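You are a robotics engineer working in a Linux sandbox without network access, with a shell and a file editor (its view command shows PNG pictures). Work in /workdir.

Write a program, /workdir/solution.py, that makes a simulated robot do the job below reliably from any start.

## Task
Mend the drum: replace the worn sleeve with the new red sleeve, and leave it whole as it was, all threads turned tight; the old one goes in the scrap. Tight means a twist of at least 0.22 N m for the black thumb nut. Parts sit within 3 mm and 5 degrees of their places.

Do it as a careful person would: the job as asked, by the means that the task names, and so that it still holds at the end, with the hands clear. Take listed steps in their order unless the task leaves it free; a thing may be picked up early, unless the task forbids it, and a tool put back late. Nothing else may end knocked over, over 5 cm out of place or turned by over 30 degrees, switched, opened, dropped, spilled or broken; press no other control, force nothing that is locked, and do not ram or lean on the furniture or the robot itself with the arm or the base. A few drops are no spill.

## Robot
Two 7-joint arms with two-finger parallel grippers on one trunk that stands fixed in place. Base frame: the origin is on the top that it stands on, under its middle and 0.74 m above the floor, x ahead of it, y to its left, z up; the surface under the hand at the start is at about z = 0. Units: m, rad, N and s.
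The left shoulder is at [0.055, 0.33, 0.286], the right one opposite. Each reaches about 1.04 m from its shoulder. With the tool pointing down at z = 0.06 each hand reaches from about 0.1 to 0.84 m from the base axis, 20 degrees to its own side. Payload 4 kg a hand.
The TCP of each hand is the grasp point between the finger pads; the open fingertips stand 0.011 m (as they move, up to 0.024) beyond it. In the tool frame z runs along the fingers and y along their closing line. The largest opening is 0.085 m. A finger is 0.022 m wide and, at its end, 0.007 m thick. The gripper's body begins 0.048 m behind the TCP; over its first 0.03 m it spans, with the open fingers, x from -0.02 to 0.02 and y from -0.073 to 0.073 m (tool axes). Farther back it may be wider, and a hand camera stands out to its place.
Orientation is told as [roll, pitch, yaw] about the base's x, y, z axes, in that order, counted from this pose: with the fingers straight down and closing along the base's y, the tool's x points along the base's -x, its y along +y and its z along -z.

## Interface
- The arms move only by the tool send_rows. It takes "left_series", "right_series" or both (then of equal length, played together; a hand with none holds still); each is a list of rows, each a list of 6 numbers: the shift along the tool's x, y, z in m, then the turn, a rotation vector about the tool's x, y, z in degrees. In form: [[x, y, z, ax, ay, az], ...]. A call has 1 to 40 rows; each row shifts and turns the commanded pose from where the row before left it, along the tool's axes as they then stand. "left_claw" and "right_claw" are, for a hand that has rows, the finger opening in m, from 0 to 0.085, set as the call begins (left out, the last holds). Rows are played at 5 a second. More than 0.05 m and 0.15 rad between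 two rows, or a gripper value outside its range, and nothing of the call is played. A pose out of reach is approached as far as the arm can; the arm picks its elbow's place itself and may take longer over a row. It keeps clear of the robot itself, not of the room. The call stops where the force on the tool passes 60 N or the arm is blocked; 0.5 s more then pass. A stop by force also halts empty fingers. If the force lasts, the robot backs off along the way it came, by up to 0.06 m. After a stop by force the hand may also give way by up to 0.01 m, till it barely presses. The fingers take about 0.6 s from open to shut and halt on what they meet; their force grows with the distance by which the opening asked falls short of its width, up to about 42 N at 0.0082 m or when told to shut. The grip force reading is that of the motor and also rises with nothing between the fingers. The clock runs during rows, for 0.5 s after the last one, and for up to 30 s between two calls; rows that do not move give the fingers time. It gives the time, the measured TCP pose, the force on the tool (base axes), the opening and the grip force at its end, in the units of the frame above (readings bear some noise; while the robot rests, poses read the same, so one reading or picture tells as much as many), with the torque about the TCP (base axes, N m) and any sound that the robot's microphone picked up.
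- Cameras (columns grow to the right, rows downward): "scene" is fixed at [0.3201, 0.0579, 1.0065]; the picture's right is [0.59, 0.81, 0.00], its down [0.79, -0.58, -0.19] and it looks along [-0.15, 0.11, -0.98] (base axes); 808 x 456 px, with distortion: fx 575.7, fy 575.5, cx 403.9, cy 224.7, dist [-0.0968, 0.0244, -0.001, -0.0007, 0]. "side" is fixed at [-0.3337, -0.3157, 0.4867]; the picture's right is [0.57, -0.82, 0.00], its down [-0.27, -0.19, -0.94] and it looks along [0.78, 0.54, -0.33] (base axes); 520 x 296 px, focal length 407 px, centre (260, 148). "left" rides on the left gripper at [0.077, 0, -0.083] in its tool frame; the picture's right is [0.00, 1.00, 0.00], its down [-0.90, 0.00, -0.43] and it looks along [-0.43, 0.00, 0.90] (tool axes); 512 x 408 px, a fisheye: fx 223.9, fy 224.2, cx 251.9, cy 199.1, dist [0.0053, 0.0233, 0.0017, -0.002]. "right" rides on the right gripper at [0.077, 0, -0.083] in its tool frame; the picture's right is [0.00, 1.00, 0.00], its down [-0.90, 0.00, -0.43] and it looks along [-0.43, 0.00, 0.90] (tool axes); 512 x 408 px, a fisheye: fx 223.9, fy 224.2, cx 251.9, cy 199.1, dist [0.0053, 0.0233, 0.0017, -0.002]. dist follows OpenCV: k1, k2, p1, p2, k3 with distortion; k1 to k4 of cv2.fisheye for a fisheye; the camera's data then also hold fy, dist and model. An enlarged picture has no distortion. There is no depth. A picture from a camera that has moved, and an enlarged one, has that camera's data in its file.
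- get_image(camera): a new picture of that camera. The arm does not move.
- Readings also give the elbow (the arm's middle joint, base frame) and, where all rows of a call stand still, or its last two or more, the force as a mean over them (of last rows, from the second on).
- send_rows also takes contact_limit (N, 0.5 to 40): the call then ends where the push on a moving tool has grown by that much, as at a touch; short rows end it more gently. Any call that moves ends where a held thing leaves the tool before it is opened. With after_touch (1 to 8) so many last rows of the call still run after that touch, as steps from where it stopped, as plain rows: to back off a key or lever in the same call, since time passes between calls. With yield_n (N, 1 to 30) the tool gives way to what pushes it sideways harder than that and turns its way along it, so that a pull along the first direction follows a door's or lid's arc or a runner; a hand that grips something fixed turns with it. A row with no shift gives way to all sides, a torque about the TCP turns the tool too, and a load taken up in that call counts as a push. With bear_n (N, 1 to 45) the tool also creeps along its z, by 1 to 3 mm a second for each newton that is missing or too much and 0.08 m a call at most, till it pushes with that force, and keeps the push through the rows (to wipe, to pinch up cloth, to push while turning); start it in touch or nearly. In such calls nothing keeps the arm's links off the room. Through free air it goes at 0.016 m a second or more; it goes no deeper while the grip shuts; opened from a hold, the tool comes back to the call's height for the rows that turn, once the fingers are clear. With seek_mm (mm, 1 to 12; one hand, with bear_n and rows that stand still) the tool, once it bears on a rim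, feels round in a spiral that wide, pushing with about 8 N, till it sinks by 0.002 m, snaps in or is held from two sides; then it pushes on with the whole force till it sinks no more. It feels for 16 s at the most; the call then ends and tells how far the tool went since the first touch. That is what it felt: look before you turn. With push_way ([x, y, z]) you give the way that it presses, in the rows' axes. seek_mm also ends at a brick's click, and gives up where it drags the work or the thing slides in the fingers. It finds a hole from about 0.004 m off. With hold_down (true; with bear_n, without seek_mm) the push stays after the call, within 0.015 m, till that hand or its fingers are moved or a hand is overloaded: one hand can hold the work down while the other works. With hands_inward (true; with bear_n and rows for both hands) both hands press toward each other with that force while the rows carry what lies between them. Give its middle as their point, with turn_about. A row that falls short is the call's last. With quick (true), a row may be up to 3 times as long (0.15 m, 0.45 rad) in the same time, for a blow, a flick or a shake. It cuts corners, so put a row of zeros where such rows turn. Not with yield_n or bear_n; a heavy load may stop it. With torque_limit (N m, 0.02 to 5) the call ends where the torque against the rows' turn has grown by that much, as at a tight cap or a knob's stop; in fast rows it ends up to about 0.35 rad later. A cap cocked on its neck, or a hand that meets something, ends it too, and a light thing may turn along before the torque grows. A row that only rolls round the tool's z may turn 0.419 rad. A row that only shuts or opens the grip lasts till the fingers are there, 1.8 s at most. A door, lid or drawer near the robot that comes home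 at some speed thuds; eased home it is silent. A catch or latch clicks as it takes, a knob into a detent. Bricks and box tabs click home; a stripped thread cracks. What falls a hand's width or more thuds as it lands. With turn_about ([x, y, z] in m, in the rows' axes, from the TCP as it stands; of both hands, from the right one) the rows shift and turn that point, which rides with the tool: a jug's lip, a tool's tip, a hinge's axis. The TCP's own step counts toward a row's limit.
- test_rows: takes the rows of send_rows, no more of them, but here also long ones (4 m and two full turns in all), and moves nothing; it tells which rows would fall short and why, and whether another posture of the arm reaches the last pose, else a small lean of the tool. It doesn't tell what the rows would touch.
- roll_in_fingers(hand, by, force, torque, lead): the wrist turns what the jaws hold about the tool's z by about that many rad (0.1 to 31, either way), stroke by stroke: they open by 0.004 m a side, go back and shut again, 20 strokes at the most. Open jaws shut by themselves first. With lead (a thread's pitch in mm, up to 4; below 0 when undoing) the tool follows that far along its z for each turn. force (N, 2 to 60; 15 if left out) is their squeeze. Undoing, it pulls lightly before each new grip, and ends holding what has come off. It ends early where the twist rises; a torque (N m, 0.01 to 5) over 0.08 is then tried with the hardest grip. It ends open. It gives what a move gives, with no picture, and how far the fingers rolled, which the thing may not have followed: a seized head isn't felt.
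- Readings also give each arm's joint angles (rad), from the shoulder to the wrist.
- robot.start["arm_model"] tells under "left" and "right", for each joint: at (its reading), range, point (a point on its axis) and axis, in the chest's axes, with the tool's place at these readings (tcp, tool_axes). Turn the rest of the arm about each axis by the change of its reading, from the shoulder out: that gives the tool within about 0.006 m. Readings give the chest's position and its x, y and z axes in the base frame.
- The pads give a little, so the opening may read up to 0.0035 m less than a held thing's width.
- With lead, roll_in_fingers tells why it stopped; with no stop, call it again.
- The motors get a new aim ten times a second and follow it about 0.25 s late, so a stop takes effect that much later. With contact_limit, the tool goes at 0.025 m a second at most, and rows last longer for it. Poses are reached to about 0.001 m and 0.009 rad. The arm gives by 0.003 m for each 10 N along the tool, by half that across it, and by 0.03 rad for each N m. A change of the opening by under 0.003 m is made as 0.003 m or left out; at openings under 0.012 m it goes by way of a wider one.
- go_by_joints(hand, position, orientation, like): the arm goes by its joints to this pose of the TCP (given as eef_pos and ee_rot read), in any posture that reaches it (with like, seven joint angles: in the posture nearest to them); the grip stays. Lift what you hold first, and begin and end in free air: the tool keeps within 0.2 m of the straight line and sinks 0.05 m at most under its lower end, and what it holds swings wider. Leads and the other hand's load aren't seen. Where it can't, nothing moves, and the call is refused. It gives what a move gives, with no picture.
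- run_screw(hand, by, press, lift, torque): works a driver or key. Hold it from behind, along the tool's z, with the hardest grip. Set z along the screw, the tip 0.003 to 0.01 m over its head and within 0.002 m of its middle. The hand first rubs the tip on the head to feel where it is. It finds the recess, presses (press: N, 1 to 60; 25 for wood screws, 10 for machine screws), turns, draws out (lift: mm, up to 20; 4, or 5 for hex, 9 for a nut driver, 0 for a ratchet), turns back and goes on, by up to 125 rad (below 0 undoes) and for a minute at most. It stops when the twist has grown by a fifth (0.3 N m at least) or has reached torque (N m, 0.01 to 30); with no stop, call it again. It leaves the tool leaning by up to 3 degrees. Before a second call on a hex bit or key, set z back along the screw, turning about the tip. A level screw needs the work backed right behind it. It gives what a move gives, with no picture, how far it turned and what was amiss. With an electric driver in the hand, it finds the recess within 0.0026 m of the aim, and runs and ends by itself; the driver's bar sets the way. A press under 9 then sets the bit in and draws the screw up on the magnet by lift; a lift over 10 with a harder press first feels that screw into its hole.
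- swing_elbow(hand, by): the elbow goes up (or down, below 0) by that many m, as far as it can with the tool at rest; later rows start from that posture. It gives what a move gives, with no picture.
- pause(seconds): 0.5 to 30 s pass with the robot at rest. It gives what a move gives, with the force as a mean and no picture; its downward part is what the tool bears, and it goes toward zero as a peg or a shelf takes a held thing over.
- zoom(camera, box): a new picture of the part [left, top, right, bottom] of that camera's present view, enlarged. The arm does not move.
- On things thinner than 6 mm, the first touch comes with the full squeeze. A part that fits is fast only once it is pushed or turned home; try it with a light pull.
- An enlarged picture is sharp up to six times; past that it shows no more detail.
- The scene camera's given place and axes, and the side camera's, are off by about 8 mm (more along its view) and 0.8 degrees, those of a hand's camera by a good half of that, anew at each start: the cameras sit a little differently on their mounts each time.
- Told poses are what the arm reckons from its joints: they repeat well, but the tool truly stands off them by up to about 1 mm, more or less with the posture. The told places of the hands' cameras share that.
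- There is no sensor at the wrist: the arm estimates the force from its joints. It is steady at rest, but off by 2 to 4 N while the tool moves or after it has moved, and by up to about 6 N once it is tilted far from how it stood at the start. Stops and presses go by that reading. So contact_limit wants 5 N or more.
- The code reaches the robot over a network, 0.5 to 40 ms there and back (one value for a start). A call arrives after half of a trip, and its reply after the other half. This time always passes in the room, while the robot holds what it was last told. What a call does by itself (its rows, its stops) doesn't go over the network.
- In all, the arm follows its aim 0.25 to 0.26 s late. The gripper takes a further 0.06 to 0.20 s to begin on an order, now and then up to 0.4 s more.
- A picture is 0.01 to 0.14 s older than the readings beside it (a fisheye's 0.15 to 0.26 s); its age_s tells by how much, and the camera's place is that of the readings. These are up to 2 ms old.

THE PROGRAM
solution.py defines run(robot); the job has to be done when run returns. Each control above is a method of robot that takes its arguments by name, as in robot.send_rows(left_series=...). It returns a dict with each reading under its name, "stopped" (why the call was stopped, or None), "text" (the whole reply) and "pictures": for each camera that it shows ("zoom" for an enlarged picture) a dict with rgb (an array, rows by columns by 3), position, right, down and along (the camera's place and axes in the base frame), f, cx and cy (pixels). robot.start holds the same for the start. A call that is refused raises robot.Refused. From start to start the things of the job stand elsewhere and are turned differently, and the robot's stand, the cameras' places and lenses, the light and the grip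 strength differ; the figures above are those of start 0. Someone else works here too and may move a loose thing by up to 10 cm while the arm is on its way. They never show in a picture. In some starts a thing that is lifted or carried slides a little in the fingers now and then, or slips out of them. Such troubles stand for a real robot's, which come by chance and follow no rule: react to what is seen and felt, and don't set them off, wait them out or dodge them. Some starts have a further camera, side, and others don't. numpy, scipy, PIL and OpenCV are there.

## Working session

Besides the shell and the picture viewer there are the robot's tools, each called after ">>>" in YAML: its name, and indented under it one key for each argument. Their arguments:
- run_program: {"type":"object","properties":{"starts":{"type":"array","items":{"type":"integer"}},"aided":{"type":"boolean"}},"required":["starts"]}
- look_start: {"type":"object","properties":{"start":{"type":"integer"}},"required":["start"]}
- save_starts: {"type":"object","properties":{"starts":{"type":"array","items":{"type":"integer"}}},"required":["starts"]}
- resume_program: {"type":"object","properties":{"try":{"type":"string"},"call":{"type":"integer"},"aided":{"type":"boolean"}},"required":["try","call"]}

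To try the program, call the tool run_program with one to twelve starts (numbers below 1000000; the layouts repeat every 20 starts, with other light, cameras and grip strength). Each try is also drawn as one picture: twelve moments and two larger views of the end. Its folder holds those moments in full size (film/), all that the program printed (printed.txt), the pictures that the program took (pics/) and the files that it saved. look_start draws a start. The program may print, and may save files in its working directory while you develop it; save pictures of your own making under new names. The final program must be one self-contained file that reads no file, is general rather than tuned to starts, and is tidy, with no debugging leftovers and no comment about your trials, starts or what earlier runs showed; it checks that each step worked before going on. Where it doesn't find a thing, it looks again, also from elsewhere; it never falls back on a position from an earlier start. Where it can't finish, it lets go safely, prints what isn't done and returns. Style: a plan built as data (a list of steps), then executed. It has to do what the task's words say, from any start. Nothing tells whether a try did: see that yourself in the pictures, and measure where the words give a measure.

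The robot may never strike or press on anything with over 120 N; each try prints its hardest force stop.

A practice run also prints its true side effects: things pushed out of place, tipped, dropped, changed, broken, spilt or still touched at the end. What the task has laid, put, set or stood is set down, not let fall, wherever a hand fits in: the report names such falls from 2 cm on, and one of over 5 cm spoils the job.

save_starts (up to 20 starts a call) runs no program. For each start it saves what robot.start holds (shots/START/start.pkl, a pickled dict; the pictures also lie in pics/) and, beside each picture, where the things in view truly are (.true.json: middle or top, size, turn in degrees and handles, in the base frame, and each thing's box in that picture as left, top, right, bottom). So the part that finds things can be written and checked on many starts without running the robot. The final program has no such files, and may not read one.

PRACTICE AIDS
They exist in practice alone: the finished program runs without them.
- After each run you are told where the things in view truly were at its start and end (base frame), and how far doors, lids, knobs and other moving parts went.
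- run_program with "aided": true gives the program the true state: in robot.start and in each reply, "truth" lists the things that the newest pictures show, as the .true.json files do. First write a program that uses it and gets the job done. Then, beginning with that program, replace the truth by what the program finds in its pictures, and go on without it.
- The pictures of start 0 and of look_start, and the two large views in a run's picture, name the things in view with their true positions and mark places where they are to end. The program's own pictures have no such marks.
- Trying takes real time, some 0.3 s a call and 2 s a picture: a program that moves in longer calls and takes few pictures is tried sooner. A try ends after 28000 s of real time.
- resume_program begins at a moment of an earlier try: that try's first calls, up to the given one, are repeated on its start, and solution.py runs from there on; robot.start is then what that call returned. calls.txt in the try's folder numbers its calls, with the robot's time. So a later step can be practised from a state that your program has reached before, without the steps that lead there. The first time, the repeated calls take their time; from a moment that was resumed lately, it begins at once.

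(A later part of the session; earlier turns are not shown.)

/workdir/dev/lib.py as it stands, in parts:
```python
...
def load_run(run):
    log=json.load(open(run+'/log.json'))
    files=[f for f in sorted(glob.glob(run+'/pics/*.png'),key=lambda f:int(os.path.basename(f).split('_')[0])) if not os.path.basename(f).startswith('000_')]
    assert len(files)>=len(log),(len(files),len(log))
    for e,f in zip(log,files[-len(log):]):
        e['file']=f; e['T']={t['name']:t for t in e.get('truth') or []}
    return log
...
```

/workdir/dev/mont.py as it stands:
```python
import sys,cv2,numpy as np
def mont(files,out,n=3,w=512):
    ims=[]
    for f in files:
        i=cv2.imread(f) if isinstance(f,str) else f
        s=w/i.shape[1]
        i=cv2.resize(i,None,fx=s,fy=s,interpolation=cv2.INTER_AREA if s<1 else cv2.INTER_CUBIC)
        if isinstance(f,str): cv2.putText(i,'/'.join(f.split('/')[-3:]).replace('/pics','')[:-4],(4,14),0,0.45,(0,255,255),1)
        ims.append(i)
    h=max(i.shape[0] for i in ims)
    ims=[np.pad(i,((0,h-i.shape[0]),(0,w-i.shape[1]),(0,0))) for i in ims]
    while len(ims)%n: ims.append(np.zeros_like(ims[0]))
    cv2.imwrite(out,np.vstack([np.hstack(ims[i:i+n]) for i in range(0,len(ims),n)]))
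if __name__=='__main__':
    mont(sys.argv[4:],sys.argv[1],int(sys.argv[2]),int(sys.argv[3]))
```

```bash
cd /workdir; cat src/60_hand.py src/70_grips.py
```

```text
# ---------------------------------------------------------------- the arms

SHOULDER = np.array([0.055, -0.33, 0.286])
WRIST_LENGTH = 0.31
STILL = [[0.0] * 6]
WIDE_OPEN = 0.085


def stance(yaw, lean=0.0):
    """The tool's axes, leaned about its closing line and turned about the vertical."""
    return turn(yaw * Z) @ turn(lean * Y) @ TOOL_DOWN


def wrapped(angle):
    return (angle + np.pi) % (2 * np.pi) - np.pi


def wrist_of(tcp, tool):
    return tcp - WRIST_LENGTH * tool[:, 2] - SHOULDER


def easy_yaw(tcp, tool):
    """The yaw at which the last joint stands in the middle of its range."""
    wrist = wrist_of(tcp, tool)
    return np.arctan2(wrist[1], wrist[0]) - np.pi


def tilt_and_yaw(tool, near):
    tilt = swing(-Z, tool[:, 2])
    level = turn(-tilt) @ tool
    return tilt, near + wrapped(np.arctan2(-level[0, 1], level[1, 1]) - near)


def strain(tcp, tool):
    """How near a pose comes to the limits of the right arm; 1 is about at a limit."""
    reach, easy = np.linalg.norm(wrist_of(tcp, tool)), easy_yaw(tcp, tool)
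    roll = abs(tilt_and_yaw(tool, easy)[1] - easy)
    return (max(0.0, reach - 0.67, 0.31 - reach) / 0.04) ** 4 + (roll / 2.55) ** 20


def arm_pose(model, joints, chest):
    """The TCP and the tool's axes at the given joint angles."""
    axes, shift = np.eye(3), np.zeros(3)
    for rest, angle, point, axis in zip(model["at"], joints, model["point"], model["axis"]):
        step = turn(unit(np.array(axis)) * (angle - rest))
        shift = shift + axes @ (point - step @ point)
        axes = axes @ step
    return chest + shift + axes @ model["tcp"], axes @ np.array(model["tool_axes"]).T


class Hand:
    """The right hand and its camera."""

    def __init__(self, robot):
        self.robot, self.mount = robot, np.zeros(6)
        self.read(robot.start)
        self.aim = self.tool
        picture = robot.start["pictures"]["right"]
        self.lens = dict(picture, position=self.tool.T @ (picture["position"] - self.tcp),
                         **{key: self.tool.T @ picture[key] for key in ("right", "down", "along")})

    def read(self, reply):
        self.tcp = np.array(reply["right_eef_pos"])
        self.tool = Rotation.from_euler("xyz", reply["right_ee_rot"]).as_matrix() @ TOOL_DOWN
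        self.opening = reply["right_grip_width"]
        self.roll, self.twist = reply["right_joint angles"][6], reply["right_ft_torque"][2]

    def roll_nut(self, angle, **options):
        """Roll what lies between the fingers along the thread; why that stopped, or an empty text."""
        reply = self.robot.roll_in_fingers(hand="right", by=angle, lead=THREAD_PITCH * np.sign(angle), **options)
        self.read(reply)
        self.aim = self.tool
        return reply["stopped"] or ""

    def spin(self, angle):
        """Turn a little about the tool's axis; the torque about the vertical that is felt then."""
        self.aim = self.aim @ turn(angle * Z)
        self.send(2 * [[0, 0, 0, 0, 0, np.degrees(angle) / 2]] + STILL)
        return self.twist

    def rows(self, poses, step, twist):
        """The rows that lead through the poses, turning the way round that the wrist allows."""
        tcp, frame, rows = self.tcp, self.aim, []
        tilt, yaw = tilt_and_yaw(frame, easy_yaw(tcp, frame) + self.roll)
        for goal, tool in poses:
            new_tilt, new_yaw = tilt_and_yaw(tool, yaw if np.allclose(tool, frame, atol=0.15)
                                             else easy_yaw(goal, tool))
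            turned = np.linalg.norm(new_tilt - tilt) + abs(new_yaw - yaw)
            count = int(max(np.linalg.norm(goal - tcp) / step, turned / twist)) + 1
            for share in np.arange(1, count + 1) / count:
                after = turn(tilt + share * (new_tilt - tilt)) @ stance(yaw + share * (new_yaw - yaw))
                rotation = Rotation.from_matrix(frame.T @ after).as_rotvec(degrees=True)
                rows.append(np.r_[frame.T @ (goal - tcp) / count, rotation].tolist())
                frame = after
            tcp, tilt, yaw = goal, new_tilt, new_yaw
        return rows

    def reaches(self, poses):
        rows = self.rows(poses, 0.12, 0.6)
        return "every row is in reach" in self.robot.test_rows(right_series=rows[:40])["text"]

    def send(self, rows, **options):
        """Play rows; True if a touch that was asked for has ended them."""
        for first in range(0, len(rows), 40):
            reply = self.robot.send_rows(right_series=rows[first:first + 40], **options)
            self.read(reply)
            stop = reply["stopped"] or ("out of reach" if "out of reach" in reply["text"] else "")
            if stop:
                touched = "as much as was asked" in stop
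                if not touched or angle_between(self.aim[:, 0], self.tool[:, 0]) > 0.02:
                    self.aim = self.tool
                if touched:
                    return True
                raise (Slipped if "left the tool" in stop else Trouble)(stop)
        return False

    def go(self, tcp, tool=None, step=0.03, **options):
        tool = self.aim if tool is None else tool
        rows = self.rows([(tcp, tool)], step, 0.13) + 2 * STILL
        self.aim = tool
        return self.send(rows, **options)

    def feel(self, tcp, tool=None, step=0.005, force=7.0, **options):
        """Go slowly and stop at a touch; True if there was one."""
        return self.go(tcp, tool, step, contact_limit=force, **options)

    def grip(self, opening):
        self.send(5 * STILL, right_claw=float(opening))

    def look(self):
        picture = self.robot.get_image(camera="right")["pictures"]["right"]
        return View(picture, self.mount, self.tcp, self.tool, self.opening)

    def look_at(self, point, radius):
        """An enlarged picture of a ball of this radius round the point."""
        camera, local = Camera(self.lens, self.mount), self.tool.T @ (point - self.tcp)
        half = min(200, max(20, radius * camera.pixels_per_metre(local)))
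        middle = np.clip(camera.project(local), half, np.array(self.lens["rgb"].shape[1::-1]) - half)
        box = [int(edge) for edge in np.r_[middle - half, middle + half]]
        picture = self.robot.zoom(camera="right", box=box)["pictures"]["zoom"]
        return View(picture, self.mount, self.tcp, self.tool, self.opening)


# ---------------------------------------------------------------- choosing how to hold and set down

YAWS = np.arange(24) * np.pi / 12
LEANS = np.radians([0, 12, -12, 25, -25, 38, -38, 52])
CARRY_HEIGHT = STUD_TOP + 35 * MM


@dataclass
class Option:
    """A pose of the hand, and how unwelcome it is."""
    cost: float
    tcp: np.ndarray
    tool: np.ndarray
    axis: np.ndarray    # how the part's axis stands at this pose
    clear: float        # the height of the TCP for the way there and back


def hand_points(opening):
    """Points all over the hand, in tool axes."""
    half, tip = opening / 2, fingertip(opening)
    boxes = [((-0.04, -0.04, -0.22), (0.04, 0.04, -0.07)), ((-0.02, -0.073, -0.078), (0.02, 0.073, -0.048)),
             ((0.055, -0.02, -0.2), (0.095, 0.02, -0.065)), ((-0.062, -0.02, -0.11), (-0.04, 0.02, -0.07))]
    for side in (-1, 1):
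        boxes += [((-0.011, side * half, tip - 0.03), (0.011, side * (half + 0.009), tip)),
                  ((-0.02, side * half, -0.045), (0.02, side * (half + 0.03), tip - 0.036))]
    grids = [np.meshgrid(*(np.linspace(a, b, 2 + int(abs(b - a) / 0.035)) for a, b in zip(*box))) for box in boxes]
    return np.vstack([np.stack(grid, -1).reshape(-1, 3) for grid in grids])


def finger_depth(tool, opening):
    """How far the fingers reach below the TCP."""
    return fingertip(opening) * abs(tool[2, 2]) + 0.011 * abs(tool[2, 0])


class Room:
    """The space that is left between the things on the bench."""

    def __init__(self, heights, opening):
        solid = ndimage.maximum_filter(heights, 2)[::2, ::2, None] > LEVELS + CELL
        self.gaps = 2 * CELL * (ndimage.distance_transform_edt(~solid) - ndimage.distance_transform_edt(solid)
                                + solid - 0.5)
        self.points = hand_points(opening)

    def crowding(self, tcp, tool):
        points = self.points @ tool.T + tcp
        gaps = ndimage.map_coordinates(self.gaps, (points - GRID[0, 0] - CELL * Z).T / (2 * CELL),
                                       order=1, mode="nearest") + np.maximum(points[:, 2] - LEVELS[-1], 0)
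        gaps = np.where(self.points[:, 2] < -0.04, np.minimum(gaps, 1.5 * points[:, 2]), gaps)
        return float(np.sum(np.clip(1 - gaps / 0.025, 0, 1.8) ** 3)) / 4

    def option(self, tcp, tool, axis, clear):
        cost = self.crowding(tcp, tool) + strain(tcp, tool) + strain(at_height(tcp, clear), tool)
        return Option(cost + 2 * angle_between(tool[:, 2], -Z) ** 2, tcp, tool, axis, clear)


def opening_for(part):
    return 2 * part.shape.radius + 0.024


def grip_place(part, pose, tool):
    """Where the TCP goes to take the part, with the fingertips no lower than its foot."""
    tcp = pose.middle + part.bite * pose.axis - 0.011 * tool[:, 2]
    lowest = part.shape.foot(pose) + 1.5 * MM + finger_depth(tool, 2 * part.shape.radius)
    return at_height(tcp, max(tcp[2], lowest))


def hold_of(pose, tcp, tool):
    """A part's pose in the axes of the tool."""
    return Pose(tool.T @ (pose.middle - tcp), tool.T @ pose.axis)


def clear_height(part, pose, tcp):
    """The height of the TCP at which both the held part and the empty fingers pass over the drum."""
    return CARRY_HEIGHT + max(tcp[2] - part.shape.foot(pose), 0.025)


def grips(part, room, lean):
    """The ways to take the part at this lean, as lists of yaws that hold it alike."""
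    pose = part.pose
    if np.sin(pose.tilt) < 0.15:
        families = [YAWS]
    else:
        yaw = np.arctan2(pose.axis[1], pose.axis[0])
        families = [[yaw], [yaw + np.pi]]
    for yaws in families:
        tools = [stance(yaw, lean) for yaw in yaws]
        places = [grip_place(part, pose, tool) for tool in tools]
        options = [room.option(tcp, tool, pose.axis, clear_height(part, pose, tcp))
                   for tcp, tool in zip(places, tools)]
        yield sorted(options, key=lambda option: option.cost)


def landings(part, hold, room, place, floor, tilts):
    """The ways to set a held part down at one of the tilts, each of which has its own cost."""
    options = []
    for tilt, penalty in tilts.items():
        axis = turn(tilt * Y) @ Z
        level = turn(swing(TOOL_DOWN @ hold.axis, axis)) @ TOOL_DOWN
        pose = Pose(at_height(place, floor + part.shape.depth(axis)), axis)
        if not -0.75 < np.arctan2(-level[0, 2], -level[2, 2]) < 1.0:
            continue
        for yaw in YAWS:
            tool = turn(yaw * Z) @ level
            tcp = pose.middle - tool @ hold.middle
            option = room.option(tcp, tool, turn(yaw * Z) @ axis, clear_height(part, pose, tcp))
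            option.cost += penalty
            options.append(option)
    return sorted(options, key=lambda option: option.cost)
```

```bash
cd /workdir; cat src/80_job.py src/90_plan.py
```

```text
# ---------------------------------------------------------------- the job

ON_DRUM, ON_BENCH, IN_TRAY = "on the drum", "on the bench", "in the tray"
RIGHT_ANGLE = np.pi / 2
TILTS = {ON_DRUM: {0.0: 0},
         IN_TRAY: {0.0: 0, RIGHT_ANGLE: 0.5, -RIGHT_ANGLE: 0.5},
         ON_BENCH: {0.0: 0, RIGHT_ANGLE: 12, -RIGHT_ANGLE: 12, np.pi: 24}}
STATIONS = [(np.array([x, y, 0.34]), stance(yaw)) for x, y, yaw in
            [(0.28, -0.17, 0), (0.21, 0.02, 0), (0.21, 0.19, 0),
             (0.25, 0.19, -1.5), (0.35, 0.05, -1.5), (0.22, -0.08, -1.5)]]
DETOURS = [0 * X, np.array([-0.05, -0.07, 0.0]), 0 * X, np.array([0.05, 0.0, 0.0])]
NUT_VIEWS = [(np.array(offset), stance(yaw)) for offset, yaw in
             [((0, 0, 0.11), 0), ((0, 0.05, 0.06), 0), ((0, -0.05, 0.06), 0), ((0, 0, 0.03), 0),
              ((0, 0, 0.03), -1.3), ((0, 0, 0.03), -2.6), ((0, 0, 0.11), -2.6)]]
NUDGES = [0 * X] * 2 + [size * MM * heading(angle) for size, angle in
                        [(1.2, 0), (1.2, 2.1), (1.2, 4.2), (2.2, 1), (2.2, 3.1), (2.2, 5.2)]]
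GOOD_FIT = 0.45
SEAT_TOLERANCE = 2.5 * MM
TIGHT_ENOUGH, TIGHTEST = 0.3, 0.42


class Job:
    """What is known of the bench, and the actions that the plan is made of."""

    def __init__(self, robot):
        self.robot, self.hand = robot, Hand(robot)
        self.nut = Part("nut", NUT, THREAD_START, STUD_TOP, 4.5 * MM, 0.0)
        self.washer = Part("washer", WASHER, WASHER_SEAT, STUD_TOP, 0.0, 0.035)
        self.worn = Part("worn sleeve", SLEEVE, SLEEVE_SEAT, WASHER_SEAT, 19.5 * MM, 0.039)
        self.red = Part("red sleeve", SLEEVE, SLEEVE_SEAT, WASHER_SEAT, 19.5 * MM, 0.039)
        self.parts = {part.name: part for part in (self.nut, self.washer, self.worn, self.red)}
        self.survey = self.reference = self.heights = self.tray = self.drum = None
        self.failed_searches = 0
        self.held = self.hold = None

    # ---- getting about

    def rise(self, height=CARRY_HEIGHT + 0.025):
        if self.hand.tcp[2] < height - 2 * MM:
            self.hand.go(at_height(self.hand.tcp, height), step=0.015)

    def travel(self, tcp, tool):
        """Go up clear of everything, then across."""
        self.lift() if self.held else self.rise()
        self.hand.go(tcp, tool, step=0.02 if self.held else 0.03)

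    def park_left_arm(self):
        """Fold the left arm back over its shoulder, away from the tray."""
        self.travel(*STATIONS[0])
        start = self.robot.start
        shoulder, wrist = 0.6 * start["left_joint angles"][0], np.clip(start["left_joint angles"][6], -2.4, 2.4)
        for elbow, bend in ((1.3, 1.7), (0.8, 0.6)):
            joints = [shoulder, 0.0, shoulder - 0.8, elbow, 0.0, bend, float(wrist)]
            tcp, tool = arm_pose(start["arm_model"]["left"], joints, np.array(start["chest position"]))
            reply = self.robot.go_by_joints(
                hand="left", position=tcp.tolist(), like=joints,
                orientation=Rotation.from_matrix(tool @ TOOL_DOWN.T).as_euler("xyz").tolist())
            if np.linalg.norm(reply["left_eef_pos"] - tcp) > 0.05:
                raise Trouble("the left arm did not get there")

    # ---- looking

    def wide_view(self):
        view = self.hand.look()
        if self.held:
            view.cover(self.held.shape.skin(self.track(), 4 * MM))
        return view

    def look_around(self):
        """Survey the bench; after a search has failed, from other places."""
        views, detour = [], DETOURS[self.failed_searches % len(DETOURS)]
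        for tcp, tool in STATIONS:
            self.travel(tcp + detour, turn(-0.3 * detour.any() * Z) @ tool)
            views.append(self.wide_view())
        self.survey = Survey(views)
        if self.reference is None and self.drum is not None:
            self.reference = self.survey
        tray = find_tray(views, self.survey.neutral)
        if tray is None:
            raise Missing("the scrap tray")
        self.tray, self.heights = tray, self.survey.heights()
        self.heights[tray.beyond(GRID) < 0.02] = 0

    def find_drum(self):
        """Find the nut from several sides, which also shows how the camera sits on its mount."""
        self.look_around()
        for place in self.survey.drum_places():
            views, tops = self.view_nut(at_height(place, NUT_SEAT + NUT.length))
            if len(views) < len(NUT_VIEWS) - 1:
                continue
            mount, top, error = calibrate(views, tops, self.hand.mount)
            if error < 1 * MM:
                self.hand.mount, self.drum, self.failed_searches = mount, at_height(top, 0), 0
                for part, foot in ((self.nut, NUT_SEAT), (self.washer, WASHER_SEAT), (self.worn, SLEEVE_SEAT)):
                    part.pose = part.shape.standing(self.drum, foot)
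                return
        raise Missing("the drum")

    def view_nut(self, top):
        """Pictures of a nut that has its top about here, and where each one shows that top."""
        views, tops = [], []
        shifts = offsets((X, 0.02, 1.5 * MM), (Y, 0.02, 1.5 * MM))
        leeway = slack([0.02, 0.02, 0.01], [0.005, 0.005, 0.3])
        self.rise(0.3)
        for offset, tool in NUT_VIEWS:
            self.hand.go(top + offset, tool)
            view = self.hand.look_at(top, 0.04)
            fit = search(NUT, [view], [NUT.standing(top, NUT_SEAT)], shifts, 1.5 * MM, leeway)[0]
            if fit.quality > GOOD_FIT:
                views.append(view)
                tops.append(fit.pose.middle + fit.pose.axis * NUT.length / 2)
            elif not views:
                break
        return views, tops

    def on_drum(self, part):
        return (part.pose is not None and part is not self.held and part.pose.tilt < 0.1
                and flat_distance(part.pose.middle, self.drum) < 3 * MM)

    def glance(self, part):
        """Look at the part from where the hand is; False if it is not where it was thought to be."""
        view = self.hand.look_at(part.pose.middle, part.shape.reach + 0.015)
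        if self.on_drum(part):
            guess = Pose(at_height(self.drum, part.pose.middle[2]), Z)
            shifts, leeway = offsets((Z, 0.015, 1 * MM)), slack([0.4 * MM, 0.4 * MM, 0.02], [0.01, 0.01, 0.3])
        else:
            guess = part.pose
            shifts, leeway = offsets((X, 0.016, 2 * MM), (Y, 0.016, 2 * MM)), RESTING
        fit = search(part.shape, [view], [guess], shifts, 2 * MM, leeway)[0]
        part.pose = fit.pose if self.believable(part, fit, [view]) else None
        return part.pose is not None

    def believable(self, part, fit, views):
        if part.shape is SLEEVE:
            wall = Shape([(0, 19, 0, 66)], []).skin(fit.pose)
            reds = np.concatenate([is_red(view.colours(wall[view.sees(wall)]) - self.survey.neutral)
                                   for view in views] + [[]])
            if not len(reds) or (reds.mean() > 0.4) != (part is self.red):
                return False
        return fit.quality > GOOD_FIT

    def find(self, name):
        """Search the whole bench for a part."""
        part = self.parts[name]
        if part.pose is not None:
            return
        self.look_around()
        places = self.survey.red_places() if part is self.red else self.survey.changed_places(self.reference)
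        for place in places[:2] + [self.drum] + places[2:]:
            part.pose = self.examine(part, place)
            if part.pose is not None:
                self.failed_searches = 0
                return
        raise Missing(f"the {name}")

    def examine(self, part, place):
        """The part's pose near this place, however it lies, from enlarged pictures; None if it is not there."""
        over_drum = flat_distance(place, self.drum) < 0.01
        middle = at_height(place, 0.11 if over_drum else part.shape.reach)
        seeing = [view for view in self.survey.views if view.sees(offsets((X, 0.03, 0.03), (Y, 0.03, 0.03)) + middle).all()]
        views = []
        for old in sorted(seeing, key=lambda view: flat_distance(view.eye, place))[:3]:
            self.travel(old.tcp, old.tool)
            views.append(self.hand.look_at(middle, part.shape.reach + 0.045))
        if len(views) < 2:
            return None
        shifts = offsets((X, 0.027, 3 * MM), (Y, 0.027, 3 * MM))
        guesses = [Pose(at_height(place, 2 * MM + part.shape.depth(axis)), axis) for axis in resting_axes(part.shape)]
        if over_drum:
            guesses = [Pose(at_height(place, foot + part.shape.depth(axis)), axis)
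                       for foot in np.arange(part.seat, STUD_TOP + 0.005, 0.008 if part.shape is SLEEVE else 0.004)
                       for axis in [Z] + [turn(0.4 * heading(angle)) @ Z for angle in YAWS[::4]]]
            shifts = offsets((X, 0.018, 3 * MM), (Y, 0.018, 3 * MM))
        for fit in search(part.shape, views, guesses, shifts, 3 * MM, LOOSE, keep=8)[:3]:
            if self.believable(part, fit, views):
                flipped = part.shape is SLEEVE and fit.pose.axis[2] < 0
                return Pose(fit.pose.middle, -fit.pose.axis if flipped else fit.pose.axis)
        return None

    # ---- the space on the bench

    def footprint(self, part, margin):
        line = np.linspace(-0.5, 0.5, 5)[:, None] * part.shape.length * part.pose.axis + part.pose.middle
        return np.min([around(point) for point in line], 0) < part.shape.radius + margin

    def height_map(self, handled=None):
        """The survey's heights, with the things that are known put in as they are."""
        heights = self.heights.copy()
        if handled is not None and handled is not self.held:
            heights[self.footprint(handled, 0.012)] = 0
        heights[np.abs(self.tray.beyond(GRID) + 3 * MM) < CELL] = TRAY_RIM
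        heights[around(self.drum) < 0.075] = 0.012
        heights[around(self.drum) < 0.024] = NUT_SEAT + NUT.length
        for part in self.parts.values():
            if part.pose is not None and part not in (handled, self.held):
                top = part.pose.middle[2] + part.shape.depth(-part.pose.axis)
                heights[self.footprint(part, 2 * MM)] = np.maximum(top, heights[self.footprint(part, 2 * MM)])
        return heights

    def room(self, part, place):
        heights = self.height_map(part)
        if flat_distance(place, self.drum) < 0.03:
            heights[around(self.drum) < 0.03] = 0.012
        return Room(heights, opening_for(part))

    def destination(self, part, where):
        """The place and the height at which the part is to be set down."""
        if where == ON_DRUM:
            return self.drum, part.seat
        if where == IN_TRAY:
            return self.tray.middle, TRAY_FLOOR
        free = self.survey.bare & (self.height_map(part) == 0) & (self.tray.beyond(GRID) > 0)
        space = ndimage.distance_transform_edt(free) * CELL
        awkward = np.maximum(np.abs(around(SHOULDER) - 0.47) - 0.12, 0) + np.maximum(0.12 - GRID[..., 0], 0) / 4
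        merit = np.minimum(space, 0.06) - 0.15 * around(self.drum) - awkward
        place = peaks(merit, -np.inf, 1)[0]
        if space[cell_of(place)] < part.shape.radius + 0.01:
            raise Trouble("there is no free place on the bench")
        return place, 0.0

    # ---- taking hold

    def choose_grip(self, part, where):
        place, floor = self.destination(part, where)
        here, there, pairs = self.room(part, part.pose.middle), self.room(part, place), []
        poses = [part.pose]
        if part.shape is SLEEVE and part.pose.tilt > 1.2:
            poses.append(Pose(part.pose.middle, -part.pose.axis))
        for part.pose in poses:
            for lean in LEANS:
                for options in grips(part, here, lean):
                    hold = hold_of(part.pose, options[0].tcp, options[0].tool)
                    for landing in landings(part, hold, there, place, floor, TILTS[where])[:1]:
                        pairs += [(grip, landing) for grip in options[:6:2]]
        for grip, landing in sorted(pairs, key=lambda pair: pair[0].cost + pair[1].cost)[:20]:
            way = [(at_height(option.tcp, height), option.tool) for option in (grip, landing)
                   for height in (option.clear, option.tcp[2], option.clear)]
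            if self.hand.reaches(way[:-1]):
                part.pose = Pose(part.pose.middle, grip.axis)
                return grip
        raise Trouble(f"there is no way to take the {part.name}")

    def straddle(self, part, tool, clear):
        """Bring the open fingers round the part, after a last look from just above it."""
        hand = self.hand
        tcp = grip_place(part, part.pose, tool)
        if flat_distance(hand.tcp, tcp) > 0.01:
            self.travel(at_height(tcp, max(clear, tcp[2] + 0.05)), tool)
        blocked = hand.feel(tcp + 0.045 * Z, tool, right_claw=opening_for(part), force=10)
        if not self.glance(part):
            raise Trouble(f"the {part.name} is no longer where it was")
        tcp = grip_place(part, part.pose, tool)
        blocked = blocked or hand.feel(tcp + 0.03 * Z) or hand.feel(tcp)
        if blocked:
            self.rise()
            self.look_around()
            raise Trouble(f"something is in the way of the fingers at the {part.name}")
        hand.go(tcp)

    def grasp(self, part, where):
        self.rise()
        grip = self.choose_grip(part, where)
        self.straddle(part, grip.tool, grip.clear)
        hold = hold_of(part.pose, self.hand.tcp, self.hand.tool)
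        self.heights[self.footprint(part, 0.012)] = 0
        self.hand.grip(part.claw)
        self.held, self.hold = part, Pose(hold.middle * [1, 0, 1], unit(hold.axis * [1, 0, 1]))
        self.gauge()

    def track(self):
        """Carry the held part's pose along with the hand."""
        hand = self.hand
        self.held.pose = Pose(hand.tcp + hand.tool @ self.hold.middle, hand.tool @ self.hold.axis)
        return self.held.pose

    def gauge(self):
        """Measure how the held part sits in the fingers now."""
        hand, part, pose = self.hand, self.held, self.track()
        if hand.opening < max(part.claw + 1 * MM, 1.7 * part.shape.radius):
            raise Slipped(f"the {part.name} is not in the fingers")
        view = hand.look_at(pose.middle, part.shape.reach + 0.012)
        across, closing, along = hand.tool.T
        leeway = slack([0.02, 0.7 * MM, 0.02], [0.01, 0.3, 0.01], hand.tool)
        shifts = offsets((across, 0.014, 2 * MM), (along, 0.026, 2 * MM))
        fit = align(part.shape, [view], pose, leeway, 1.5 * MM)
        for angles in ([0, -0.15, 0.15], np.arange(-1.2, 1.3, 0.2)):
            guesses = [Pose(pose.middle, turn(angle * closing) @ pose.axis) for angle in angles]
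            rival = search(part.shape, [view], guesses, shifts, 2 * MM, leeway)[0]
            fit = rival if rival.evidence > 1.08 * fit.evidence else fit
            if fit.quality > 0.7:
                break
        if fit.quality < GOOD_FIT:
            raise Trouble(f"the {part.name} is not to be made out in the fingers")
        self.hold = hold_of(fit.pose, hand.tcp, hand.tool)
        return self.track()

    def lift(self):
        """Draw the held part straight up until it would pass over the stud."""
        hand, shape = self.hand, self.held.shape
        for _ in range(4):
            missing = CARRY_HEIGHT - shape.foot(self.track())
            if missing < 8 * MM:
                return
            if flat_distance(self.held.pose.middle, self.drum) > 0.03:
                hand.go(hand.tcp + missing * Z, step=0.012)
            elif hand.feel(hand.tcp + missing * Z, force=15):
                self.release()
                raise Trouble("the part does not come off")
            self.gauge()
        raise Trouble("the part keeps sliding down in the fingers")

    def release(self):
        part, self.held = self.held, None
        self.hand.grip(opening_for(part) if part else WIDE_OPEN)

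    # ---- setting down

    def aimed(self, place, foot):
        """Where the TCP has to go for the held part to be over the place with its foot at that height."""
        pose = self.track()
        return self.hand.tcp + at_height(place - pose.middle, foot - self.held.shape.foot(pose))

    def level(self, axis, place, foot, tolerance):
        """Measure the held part, then turn it to the axis and bring it over the place."""
        hand, pose = self.hand, self.gauge()
        if angle_between(pose.axis, axis) > tolerance / 0.035:
            correction = turn(swing(pose.axis, axis))
            middle = at_height(place, foot + self.held.shape.depth(axis))
            hand.feel(middle + correction @ (hand.tcp - pose.middle), correction @ hand.aim, force=10)
        for _ in range(3):
            if flat_distance(self.aimed(place, foot), hand.tcp) > tolerance:
                hand.feel(self.aimed(place, foot), force=10)

    def carry(self, where):
        """Take the held part over its destination; the landing chosen, its place and its height."""
        part = self.held
        self.lift()
        for _ in range(3):
            place, floor = self.destination(part, where)
            options = landings(part, self.hold, self.room(part, place), place, floor, TILTS[where])
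            for option in options:
                option.cost += 0.02 * np.linalg.norm(option.tool - self.hand.tool)
            landing = next((option for option in sorted(options, key=lambda option: option.cost)[:12]
                            if self.hand.reaches([(at_height(option.tcp, option.clear), option.tool),
                                                  (option.tcp, option.tool)])), None)
            if landing is None:
                return None
            self.travel(at_height(landing.tcp, landing.clear), landing.tool)
            self.gauge()
            if where == ON_DRUM or self.still_there(where, place):
                return landing, place, floor
        raise Trouble(f"the place {where} keeps changing")

    def still_there(self, where, place):
        """Whether the tray, or bare bench, is still below the hand; if not, look for it anew."""
        view = self.wide_view()
        if where == IN_TRAY:
            tray = find_tray([view], self.survey.neutral)
            if tray is not None and flat_distance(tray.middle, place) < 0.012:
                return True
        else:
            ground = offsets((X, 0.03, CELL), (Y, 0.03, CELL)) + place
            colours = view.colours(ground[view.sees(ground)])
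            if len(colours) and np.std(tints(colours), 1).max() < 0.06:
                return True
        self.look_around()
        return False

    def slide_on(self):
        """Lower the held part over the shaft until it rests on its seat."""
        hand, part = self.hand, self.held
        for nudge in NUDGES:
            place, above = self.drum + nudge, part.entry + 6 * MM
            hand.feel(self.aimed(place, above))
            self.level(Z, place, above, 0.5 * MM)
            for foot in np.r_[np.arange(part.entry - 0.012, part.seat + 4 * MM, -0.02), part.seat + 2 * MM]:
                if hand.feel(self.aimed(place, foot), step=3 * MM):
                    break
            else:
                hand.feel(self.aimed(place, part.seat - 3 * MM), step=1.5 * MM, force=6)
            if part.shape.foot(self.gauge()) < part.seat + SEAT_TOLERANCE:
                return
        raise Trouble(f"the {part.name} does not go on")

    def lower(self, axis, place, floor):
        """Lower the held part until it, or the fingers beside it, touch down."""
        hand, part = self.hand, self.held
        if hand.feel(self.aimed(place, floor + 0.04), force=10):
            raise Trouble("something is in the way below the hand")
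        self.level(axis, place, floor + 0.03, 1.5 * MM)
        for _ in range(3):
            hand.feel(self.aimed(place, floor + 6 * MM))
            hand.feel(self.aimed(place, floor - 3 * MM), step=1.5 * MM, force=6)
            gap = part.shape.foot(self.gauge()) - floor
            fingers_down = hand.tcp[2] - finger_depth(hand.tool, hand.opening) < floor + 3 * MM
            if gap < (12 * MM if fingers_down else 3 * MM):
                part.pose = Pose(at_height(part.pose.middle, floor + part.shape.depth(axis)), axis)
                return
        raise Trouble(f"the {part.name} does not come down")

    def set_down(self, where):
        """Set the held part down, on the bench if it can't be done as asked; True if it is as asked."""
        part, way = self.held, self.carry(where)
        if way is None and where != ON_BENCH:
            self.set_down(ON_BENCH)
            return False
        if way is None:
            raise Trouble(f"there is no way to set the {part.name} down")
        landing, place, floor = way
        self.slide_on() if where == ON_DRUM else self.lower(landing.axis, place, floor)
        self.release()
        self.hand.go(self.hand.tcp + 0.045 * Z, step=0.01)
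        if not self.glance(part):
            raise Trouble(f"the {part.name} has not stayed where it was put")
        return self.rests(part, where)

    def rests(self, part, where):
        """Whether the part, as last seen, is where the plan wants it."""
        if part.pose is None or part is self.held:
            return False
        foot = part.shape.foot(part.pose)
        if where == ON_DRUM:
            return self.on_drum(part) and foot < part.seat + SEAT_TOLERANCE
        if where == IN_TRAY:
            return self.tray.beyond(part.shape.skin(part.pose)).max() < 0 and foot < TRAY_FLOOR + 4 * MM
        return foot < 4 * MM

    def put(self, name, where):
        """Move a part; one that has fallen over is first stood up on the bench."""
        part = self.parts[name]
        for _ in range(4):
            goal = where
            if self.held is not part:
                self.find(name)
                if where == ON_DRUM and part.pose.tilt > 0.5:
                    goal = ON_BENCH
                if part is self.nut and self.on_drum(part):
                    self.unscrew()
                else:
                    self.grasp(part, goal)
            if self.set_down(goal) and goal == where:
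                return
        raise Trouble(f"the {name} has not come to rest {where}")

    # ---- the thread

    def reach_for_nut(self):
        """Put the open fingers round the nut on its stud; the height of its foot."""
        self.straddle(self.nut, stance(easy_yaw(self.drum, TOOL_DOWN) + 1.2), CARRY_HEIGHT + 0.025)
        return NUT.foot(self.nut.pose)

    def roll_nut(self, angle, **options):
        start = self.hand.tcp[2]
        stop = self.hand.roll_nut(angle, **options)
        self.nut.pose = Pose(self.nut.pose.middle + (self.hand.tcp[2] - start) * Z, Z)
        return stop

    def unscrew(self):
        """Undo the nut until it is loose in the fingers."""
        if not self.on_drum(self.nut):
            return
        for _ in range(5):
            self.reach_for_nut()
            if "come off" in self.roll_nut(-21.0, force=40):
                self.held, self.hold = self.nut, hold_of(self.nut.pose, self.hand.tcp, self.hand.tool)
                self.gauge()
                self.lift()
                return
        raise Trouble("the nut does not come off its thread")

    def run_down(self):
        """Screw the nut down its stud until it meets the washer."""
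        if not self.rests(self.nut, ON_DRUM):
            self.put("nut", ON_DRUM)
        foot, stalls = self.reach_for_nut(), 0
        while stalls < 3:
            stiff = "twist" in self.roll_nut(21.0, force=20, torque=0.3)
            before, foot = foot, self.reach_for_nut()
            if stiff and foot < NUT_SEAT + SEAT_TOLERANCE:
                return
            stalls += foot > before - 1.5 * MM
        self.unscrew()
        raise Trouble("the nut does not run down its thread")

    def tighten(self):
        """Turn the nut on in small steps with the hardest grip, and measure the torque as a mean over several."""
        hand, step, felt, torque = self.hand, np.radians(2), [], 0.0
        if flat_distance(hand.tcp, self.drum) > 2 * MM or hand.tcp[2] > NUT_SEAT + 0.035 or hand.roll < 0:
            self.reach_for_nut()
        idle = np.mean([hand.spin(step) for _ in range(8)])
        hand.grip(0.0)
        while len(felt) < 32 and torque < TIGHTEST:
            felt.append(hand.spin(step) - idle)
            torque = max(torque, sum(felt[-6:]) / 6)
        hand.grip(opening_for(self.nut))
        self.rise()
        if torque < TIGHT_ENOUGH:
            raise Trouble(f"the nut took only {torque:.2f} N m")
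        print(f"The nut is tightened to about {torque:.2f} N m.")

    # ---- ending

    def check_scrap(self):
        """See that the worn sleeve is still in the tray, and put it back if it is not."""
        if self.held is None and self.worn.pose is not None:
            self.look_around()
            self.worn.pose = self.examine(self.worn, self.worn.pose.middle)
        if self.held is None:
            self.find(self.worn.name)
        if not self.rests(self.worn, IN_TRAY):
            self.put(self.worn.name, IN_TRAY)

    def recover(self, trouble):
        """Take note of what a step that went wrong has left behind."""
        if isinstance(trouble, Missing):
            self.failed_searches += 1
        if isinstance(trouble, Slipped) and self.held:
            self.held.pose = None
            self.release()

    def withdraw(self):
        self.travel(*STATIONS[1])

    def give_up(self):
        if self.held:
            self.set_down(ON_BENCH)
        self.withdraw()


def resting_axes(shape):
    """The ways in which the part's axis can stand when the part lies on a flat top."""
    if shape is SLEEVE:
        return [Z] + [heading(yaw) for yaw in YAWS[:12]]
    tilts = [RIGHT_ANGLE, 0.93] if shape is NUT else [RIGHT_ANGLE]
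    return [Z, -Z] + [np.sin(tilt) * heading(yaw) + np.cos(tilt) * Z for tilt in tilts for yaw in YAWS]


# ---------------------------------------------------------------- the plan

PLAN = [
    ("fold the left arm away", Job.park_left_arm),
    ("find the drum", Job.find_drum),
    ("find the red sleeve", Job.find, "red sleeve"),
    ("undo the nut", Job.unscrew),
    ("set the nut aside", Job.put, "nut", ON_BENCH),
    ("set the washer aside", Job.put, "washer", ON_BENCH),
    ("put the worn sleeve in the scrap", Job.put, "worn sleeve", IN_TRAY),
    ("slide the red sleeve on", Job.put, "red sleeve", ON_DRUM),
    ("put the washer back", Job.put, "washer", ON_DRUM),
    ("put the nut on its stud", Job.put, "nut", ON_DRUM),
    ("screw the nut down", Job.run_down),
    ("tighten the nut", Job.tighten),
    ("check the scrap", Job.check_scrap),
    ("take the hand away", Job.withdraw),
]
TRIES = 6


def perform(job, title, action, *arguments):
    """Try a step until it has worked; False if it never does."""
    for _ in range(TRIES):
        try:
            action(job, *arguments)
            return True
        except (Trouble, job.robot.Refused) as trouble:
            print(f"{title}: {trouble}")
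            job.recover(trouble)
    return False


def run(robot):
    job = Job(robot)
    for index, step in enumerate(PLAN):
        if not perform(job, *step):
            perform(job, "let go safely", Job.give_up)
            print("Not done: " + "; ".join(title for title, *_ in PLAN[index:]))
            return
    print("The drum has its new sleeve, and the worn one is in the scrap.")
```

```bash
cd /workdir; cat mk.sh dev/debug.py dev/lib.py dev/lg.sh dev/ed.py dev/fk.py; ls runs/015_start1 | head -20; ls runs/015_start1/pics | wc -l
```

```text
#!/bin/bash
cd /workdir; cat src/*.py "$@" > solution.py; python -c "import ast;ast.parse(open('solution.py').read())"; wc -l solution.py


# ======== practice only
import json as _json, time as _time, traceback as _tb
_LOG=[]; _OUT=None; _T={}; _NOW=[0.0]; _JOB=[None]
_NAMES={'nut':'black thumb nut','washer':'clamp washer','worn sleeve':'worn sleeve','red sleeve':'red sleeve'}
np.set_printoptions(precision=1,suppress=True,linewidth=200)
def _say(*a):
    print('%6.1f'%_NOW[0],*a,file=_OUT); _OUT.flush()
class _Spy:
    def __init__(s,robot): s.r=robot; s.start=robot.start; s.Refused=robot.Refused; s.n=0
    def __getattr__(s,name):
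        def f(**k):
            s.n+=1
            try: r=getattr(s.r,name)(**k)
            except s.r.Refused as e:
                _say('   REFUSED',name,e); raise
            if r.get('time') is not None: _NOW[0]=r['time']
            for t in r.get('truth') or []: _T[t['name']]=t
            if name in('zoom','get_image'):
                h=_JOB[0].hand
                _LOG.append(dict(tag=_tb.extract_stack()[-3].name,call=s.n,pos=h.tcp.tolist(),rot=Rotation.from_matrix(h.tool@TOOL_DOWN.T).as_euler('xyz').tolist(),w=h.opening,mount=h.mount.tolist(),truth=r.get('truth')))
            elif name=='test_rows':
                if 'every row' not in r['text']: _say('   test_rows',r['text'][:260].replace('\n',' '))
            else:
                o={a:b for a,b in k.items() if a not in('right_series','hand','like','position','orientation')}
                ex=[l for l in r['text'].split('\n') if any(w in l for w in('reach','sound','heard','rolled','strokes','thud','crack','click'))]
                _say('   #%d'%s.n,name[:4],len(k.get('right_series',[])),'pos',np.array(r['right_eef_pos'])*1e3,'F',np.array(r['right_force']),'Tz',r['right_ft_torque'][2],'w %.1f g %.0f'%(r['right_grip_width']*1e3,r['right_grasp_force']),'el %.2f'%r['right_elbow'][2],*['%s=%.3g'%(a[-5:],b) for a,b in o.items()],('TOUCH' if 'as was asked' in (r['stopped'] or '') else (r['stopped'] or '')[:110]),*ex)
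            return r
        return f
def _wrap(name):
    f=getattr(Job,name)
    def g(self,*a,**k):
        r=f(self,*a,**k)
        if name=='gauge':
            p=self.held; t=_T.get(_NAMES[p.name])
            _say(' gauge',p.name,'pic',len(_LOG),'q %.2f'%_Q[0],'hold',self.hold.middle*1e3,'tilt %.1f'%np.degrees(np.arctan2(self.hold.axis[0],-self.hold.axis[2])),'world',p.pose.middle*1e3,'foot %.1f'%(p.shape.foot(p.pose)*1e3),*(['true',np.array(t['centre'])*1e3,t['tilt']] if t else []))
            _LOG[-1].update(part=p.name,middle=p.pose.middle.tolist(),axis=p.pose.axis.tolist())
        elif name in('glance','examine'):
            p=a[0]; t=_T.get(_NAMES[p.name]); pose=p.pose if name=='glance' else r
            _say(' '+name,p.name,'pic',len(_LOG),'q %.2f'%_Q[0],*(['world',pose.middle*1e3,'tilt %.1f'%np.degrees(pose.tilt)] if pose else ['NONE']),*(['true',np.array(t['centre'])*1e3,t['tilt']] if t else []),*([a[1]*1e3] if name=='examine' else []))
            if pose: _LOG[-1].update(part=p.name,middle=pose.middle.tolist(),axis=pose.axis.tolist())
        elif name=='choose_grip':
            tl,y=tilt_and_yaw(r.tool,easy_yaw(r.tcp,r.tool)); _say(' grip',a[0].name,'cost %.2f yaw %.2f lean %.0f'%(r.cost,y,np.degrees(np.arcsin(r.tool[2,0]))))
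        elif name=='carry' and r:
            o=r[0]; tl,y=tilt_and_yaw(o.tool,easy_yaw(o.tcp,o.tool)); _say(' landing cost %.2f yaw %.2f lean %.0f'%(o.cost,y,np.degrees(np.arcsin(o.tool[2,0]))),r[1]*1e3)
        elif name=='find_drum': _say(' drum',self.drum*1e3,'mount',self.hand.mount*1e3,'tray',self.tray.middle*1e3)
        elif name=='still_there': _say(' still_there',a[0],r)
        elif name=='believable': _Q[0]=a[1].quality
        return r
    setattr(Job,name,g)
_Q=[0]
for _n in('gauge','glance','examine','choose_grip','carry','find_drum','still_there','believable'): _wrap(_n)
_align=align
def align(*a,**k):
    r=_align(*a,**k); _Q[0]=r.quality; return r
PLAN=[(s[0],getattr(Job,s[1].__name__))+s[2:] for s in PLAN]
_perform=perform
def perform(job,title,*a):
    _JOB[0]=job; _say('==',title); return _perform(job,title,*a)
_recover=Job.recover
def _rec(self,trouble):
    _say('!! TROUBLE',type(trouble).__name__,trouble); _recover(self,trouble)
Job.recover=_rec
_run=run
def run(robot):
    global _OUT
    _OUT=open('log.txt','w')
    try: _run(_Spy(robot))
    finally:
        _json.dump(_LOG,open('log.json','w')); print('t',_NOW[0],'pics',len(_LOG))
import glob, json, os, sys, time
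for _f in sorted(glob.glob('/workdir/src/*.py')): exec(compile(open(_f).read(),_f,'exec'))
sys.path.insert(0,'/workdir/dev')
from mont import mont
def load_pic(f):
    d=json.load(open(f[:-4]+'.json'))
    d={k:(np.array(v) if isinstance(v,list) else v) for k,v in d.items()}
    d['rgb']=cv2.imread(f)[...,::-1].copy(); return d
def load_run(run):
    log=json.load(open(run+'/log.json'))
    files=[f for f in sorted(glob.glob(run+'/pics/*.png'),key=lambda f:int(os.path.basename(f).split('_')[0])) if not os.path.basename(f).startswith('000_')]
    assert len(files)>=len(log),(len(files),len(log))
    for e,f in zip(log,files[-len(log):]):
        e['file']=f; e['T']={t['name']:t for t in e.get('truth') or []}
    return log
def view_of(e,mount=None):
    mount=np.array(e.get('mount',np.zeros(6))) if mount is None else mount
    return View(load_pic(e['file']),mount,np.array(e['pos']),Rotation.from_euler('xyz',e['rot']).as_matrix()@TOOL_DOWN,e['w'])
def draw(view,items=(),text='',gain=1.0):
    im=np.clip(255*(view.data['rgb'][...,::-1]/255.0)**(1/gain),0,255).astype(np.uint8).copy()
    cs,_=cv2.findContours(view.free.astype(np.uint8),cv2.RETR_LIST,cv2.CHAIN_APPROX_NONE); cv2.drawContours(im,cs,-1,(255,0,255),1)
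    for (shape,pose),c in zip(items,[(0,255,0),(0,255,255),(255,255,0)]*9):
        p,_,_=shape.outline(pose,view.eye,0.002)
        for u in view.project(p)-0.5: cv2.circle(im,tuple(np.round(np.clip(u,-999,9999)*16).astype(int)),18,c,-1,cv2.LINE_AA,4)
    cv2.putText(im,text,(5,22),0,0.7,(0,255,255),2)
    return im
np.set_printoptions(precision=2,suppress=True,linewidth=170)
#!/bin/bash
# lg.sh run [grep-pattern-start] [lines]
awk -v p="$2" 'f||$0~p{f=1;print}' /workdir/runs/$1/log.txt | head -${3:-40} | sed 's/   */ /g; s/\[ /[/g' | cut -c1-${4:-200}
def sub(f,a,b,n=1):
    p='/workdir/src/'+f; s=open(p).read(); assert a in s,(f,a); open(p,'w').write(s.replace(a,b) if n==0 else s.replace(a,b,n))
def between(f,a,b,new):
    p='/workdir/src/'+f; s=open(p).read(); i=s.index(a); j=s.index(b,i) if b else len(s); open(p,'w').write(s[:i]+new+s[j:])
import sys; sys.path.insert(0,'/workdir/dev')
from base import *
import json
def fk(model,q,chest):
    R=np.eye(3); t=np.zeros(3); pts=[]
    for a0,a,p,ax in zip(model['at'],q,model['point'],model['axis']):
        p=np.array(p); pts.append(R@p+t+chest)
        Q=Rot.from_rotvec(np.array(ax)/np.linalg.norm(ax)*(a-a0)).as_matrix()
        t=t+R@(p-Q@p); R=R@Q
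    return R@model['tcp']+t+chest, R@np.array(model['tool_axes']).T, np.array(pts)
if __name__=='__main__':
  for s in range(20):
    st=pickle.load(open(f'shots/{s}/start.pkl','rb')); m=st['arm_model']['left']; q=np.array(st['left_joint angles']); c=np.array(st['chest position'])
    turned=s in (11,13,14,17); n=np.array([.707,.707,0]) if turned else np.array([0,1,0]); wall=0.49 if s in (0,5) else 0.44
    q1=0.6*q[0]; q7=np.clip(q[6],-2.4,2.4)
    legs=[q,np.array([q1,0,q1-0.8,1.3,0,1.7,q7]),np.array([q1,0,q1-0.8,0.8,0,0.6,q7])]
    worst=9; low=9; ymin=9
    for a,b in zip(legs,legs[1:]):
        for u in np.linspace(0,1,20):
            p,R,pts=fk(m,a+(b-a)*u,c)
            hand=[p+R@v for v in ([0,.05,0.01],[0,-.05,0.01],[0,.075,-.06],[0,-.075,-.06],[.1,0,-.08],[-.065,0,-.08])]
            worst=min(worst,wall-max(np.max(pts[2:]@n)+0.05,np.max(np.array(hand)@n))); low=min(low,p[2])
        print(p.round(2),end=' ')
    p0,R,pts=fk(m,q,c)
    print(s,'clear',round(worst,3),'start',round(wall-np.max(pts[2:]@n)-0.05,3),'low',round(low-p0[2],3),np.abs(R-R0).max().round(3))
calls.txt
film
film.png
log.json
log.txt
pics
printed.txt
solution.py
182
```

```bash
cd /workdir; dev/lg.sh 015_start1 "== put the worn" 70 220 | grep -v " send "; python - <<'E'
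import sys; sys.path.insert(0,'dev')
from lib import *
log=load_run('runs/015_start1')
print([(i,e['tag']) for i,e in enumerate(log) if e['tag']=='wide_view'])
E
```

```text
 355.7 == put the worn sleeve in the scrap
 358.6 grip worn sleeve cost 0.09 yaw -2.36 lean 12
 365.7 glance worn sleeve pic 41 q 0.73 world [324.2 109.6 61.4] tilt 0.2 true [325. 110. 62.] 0
 372.8 gauge worn sleeve pic 42 q 0.64 hold [-4.6 -0.1 31.2] tilt 12.0 world [323.8 109.8 60.4] foot 22.8 true [325. 110. 62.] 0
 379.8 gauge worn sleeve pic 43 q 0.56 hold [-5.1 -0.4 31.2] tilt 12.3 world [323. 108.8 202. ] foot 164.4 true [324. 110. 204.] 0
 383.0 gauge worn sleeve pic 44 q 0.71 hold [-5. -0.7 31.5] tilt 12.1 world [379.4 295. 201.4] foot 163.8 true [380. 296. 203.] 1
 383.0 still_there in the tray True
 383.0 landing cost 0.29 yaw -2.09 lean 12 [380. 295. 0.]
 389.1 gauge worn sleeve pic 46 q 0.68 hold [-4.6 -0.4 31.1] tilt 12.3 world [379.2 294.7 81.7] foot 44.2 true [380. 295. 83.] 1
 393.8 gauge worn sleeve pic 47 q 0.56 hold [-4.3 -0.6 29.5] tilt 12.7 world [380.4 296.2 41.9] foot 4.3 true [381. 297. 42.] 0
 397.9 glance worn sleeve pic 48 q 0.82 world [380.3 296.2 41.4] tilt 0.1 true [381. 297. 42.] 0
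 397.9 == slide the red sleeve on
 400.2 grip red sleeve cost 0.06 yaw -3.40 lean 0
 409.7 glance red sleeve pic 49 q 0.87 world [305.3 -16.3 36.7] tilt 0.1 true [306. -16. 38.] 0
 416.8 gauge red sleeve pic 50 q 0.66 hold [0.3 0.7 31.1] tilt -0.0 world [305.1 -16.1 36.4] foot -1.2 true [306. -16. 38.] 0
 420.8 gauge red sleeve pic 51 q 0.61 hold [-0.2 0.4 31.4] tilt 0.1 world [304.9 -16.7 202.4] foot 164.9 true [306. -16. 204.] 0
 423.4 gauge red sleeve pic 52 q 0.62 hold [0.2 0.5 31.3] tilt 0.1 world [324.4 109.9 202.2] foot 164.6 true [326. 110. 203.] 0
 423.4 landing cost 0.00 yaw -3.40 lean 0 [324.3 109.4 0. ]
 427.0 gauge red sleeve pic 53 q 0.67 hold [0. 0.6 31.5] tilt -0.0 world [323.8 108.7 143.2] foot 105.7 true [325. 109. 145.] 0
 440.6 gauge red sleeve pic 54 q 0.59 hold [-0.8 0.5 32.2] tilt 0.4 world [323.1 109.5 59.3] foot 21.7 true [325. 110. 62.] 0
 444.6 glance red sleeve pic 55 q 0.84 world [324.2 109.3 60.7] tilt 0.1 true [325. 110. 62.] 0
 444.6 == put the washer back
 446.5 grip washer cost 0.00 yaw -2.09 lean 0
 455.8 glance washer pic 56 q 0.79 world [204.9 50.6 6.9] tilt 0.0 true [206. 51. 7.] 0
 463.2 gauge washer pic 57 q 0.83 hold [-0.4 -0.6 17. ] tilt -0.4 world [203.9 50.7 7. ] foot -0.0 true [205. 51. 7.] 0
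 465.1 !! TROUBLE Slipped stopped in row 7 (right hand): the held thing left the tool; the commanded pose is now the measured one
[(0, 'wide_view'), (1, 'wide_view'), (2, 'wide_view'), (3, 'wide_view'), (4, 'wide_view'), (5, 'wide_view'), (13, 'wide_view'), (14, 'wide_view'), (15, 'wide_view'), (16, 'wide_view'), (17, 'wide_view'), (18, 'wide_view'), (28, 'wide_view'), (36, 'wide_view'), (44, 'wide_view'), (57, 'wide_view'), (58, 'wide_view'), (59, 'wide_view'), (60, 'wide_view'), (61, 'wide_view'), (62, 'wide_view'), (63, 'wide_view'), (64, 'wide_view'), (65, 'wide_view'), (66, 'wide_view'), (67, 'wide_view'), (68, 'wide_view'), (69, 'wide_view'), (70, 'wide_view'), (71, 'wide_view'), (72, 'wide_view'), (73, 'wide_view'), (74, 'wide_view'), (75, 'wide_view'), (76, 'wide_view'), (77, 'wide_view'), (78, 'wide_view'), (79, 'wide_view'), (80, 'wide_view'), (81, 'wide_view'), (82, 'wide_view'), (83, 'wide_view'), (84, 'wide_view'), (85, 'wide_view'), (86, 'wide_view')]
```

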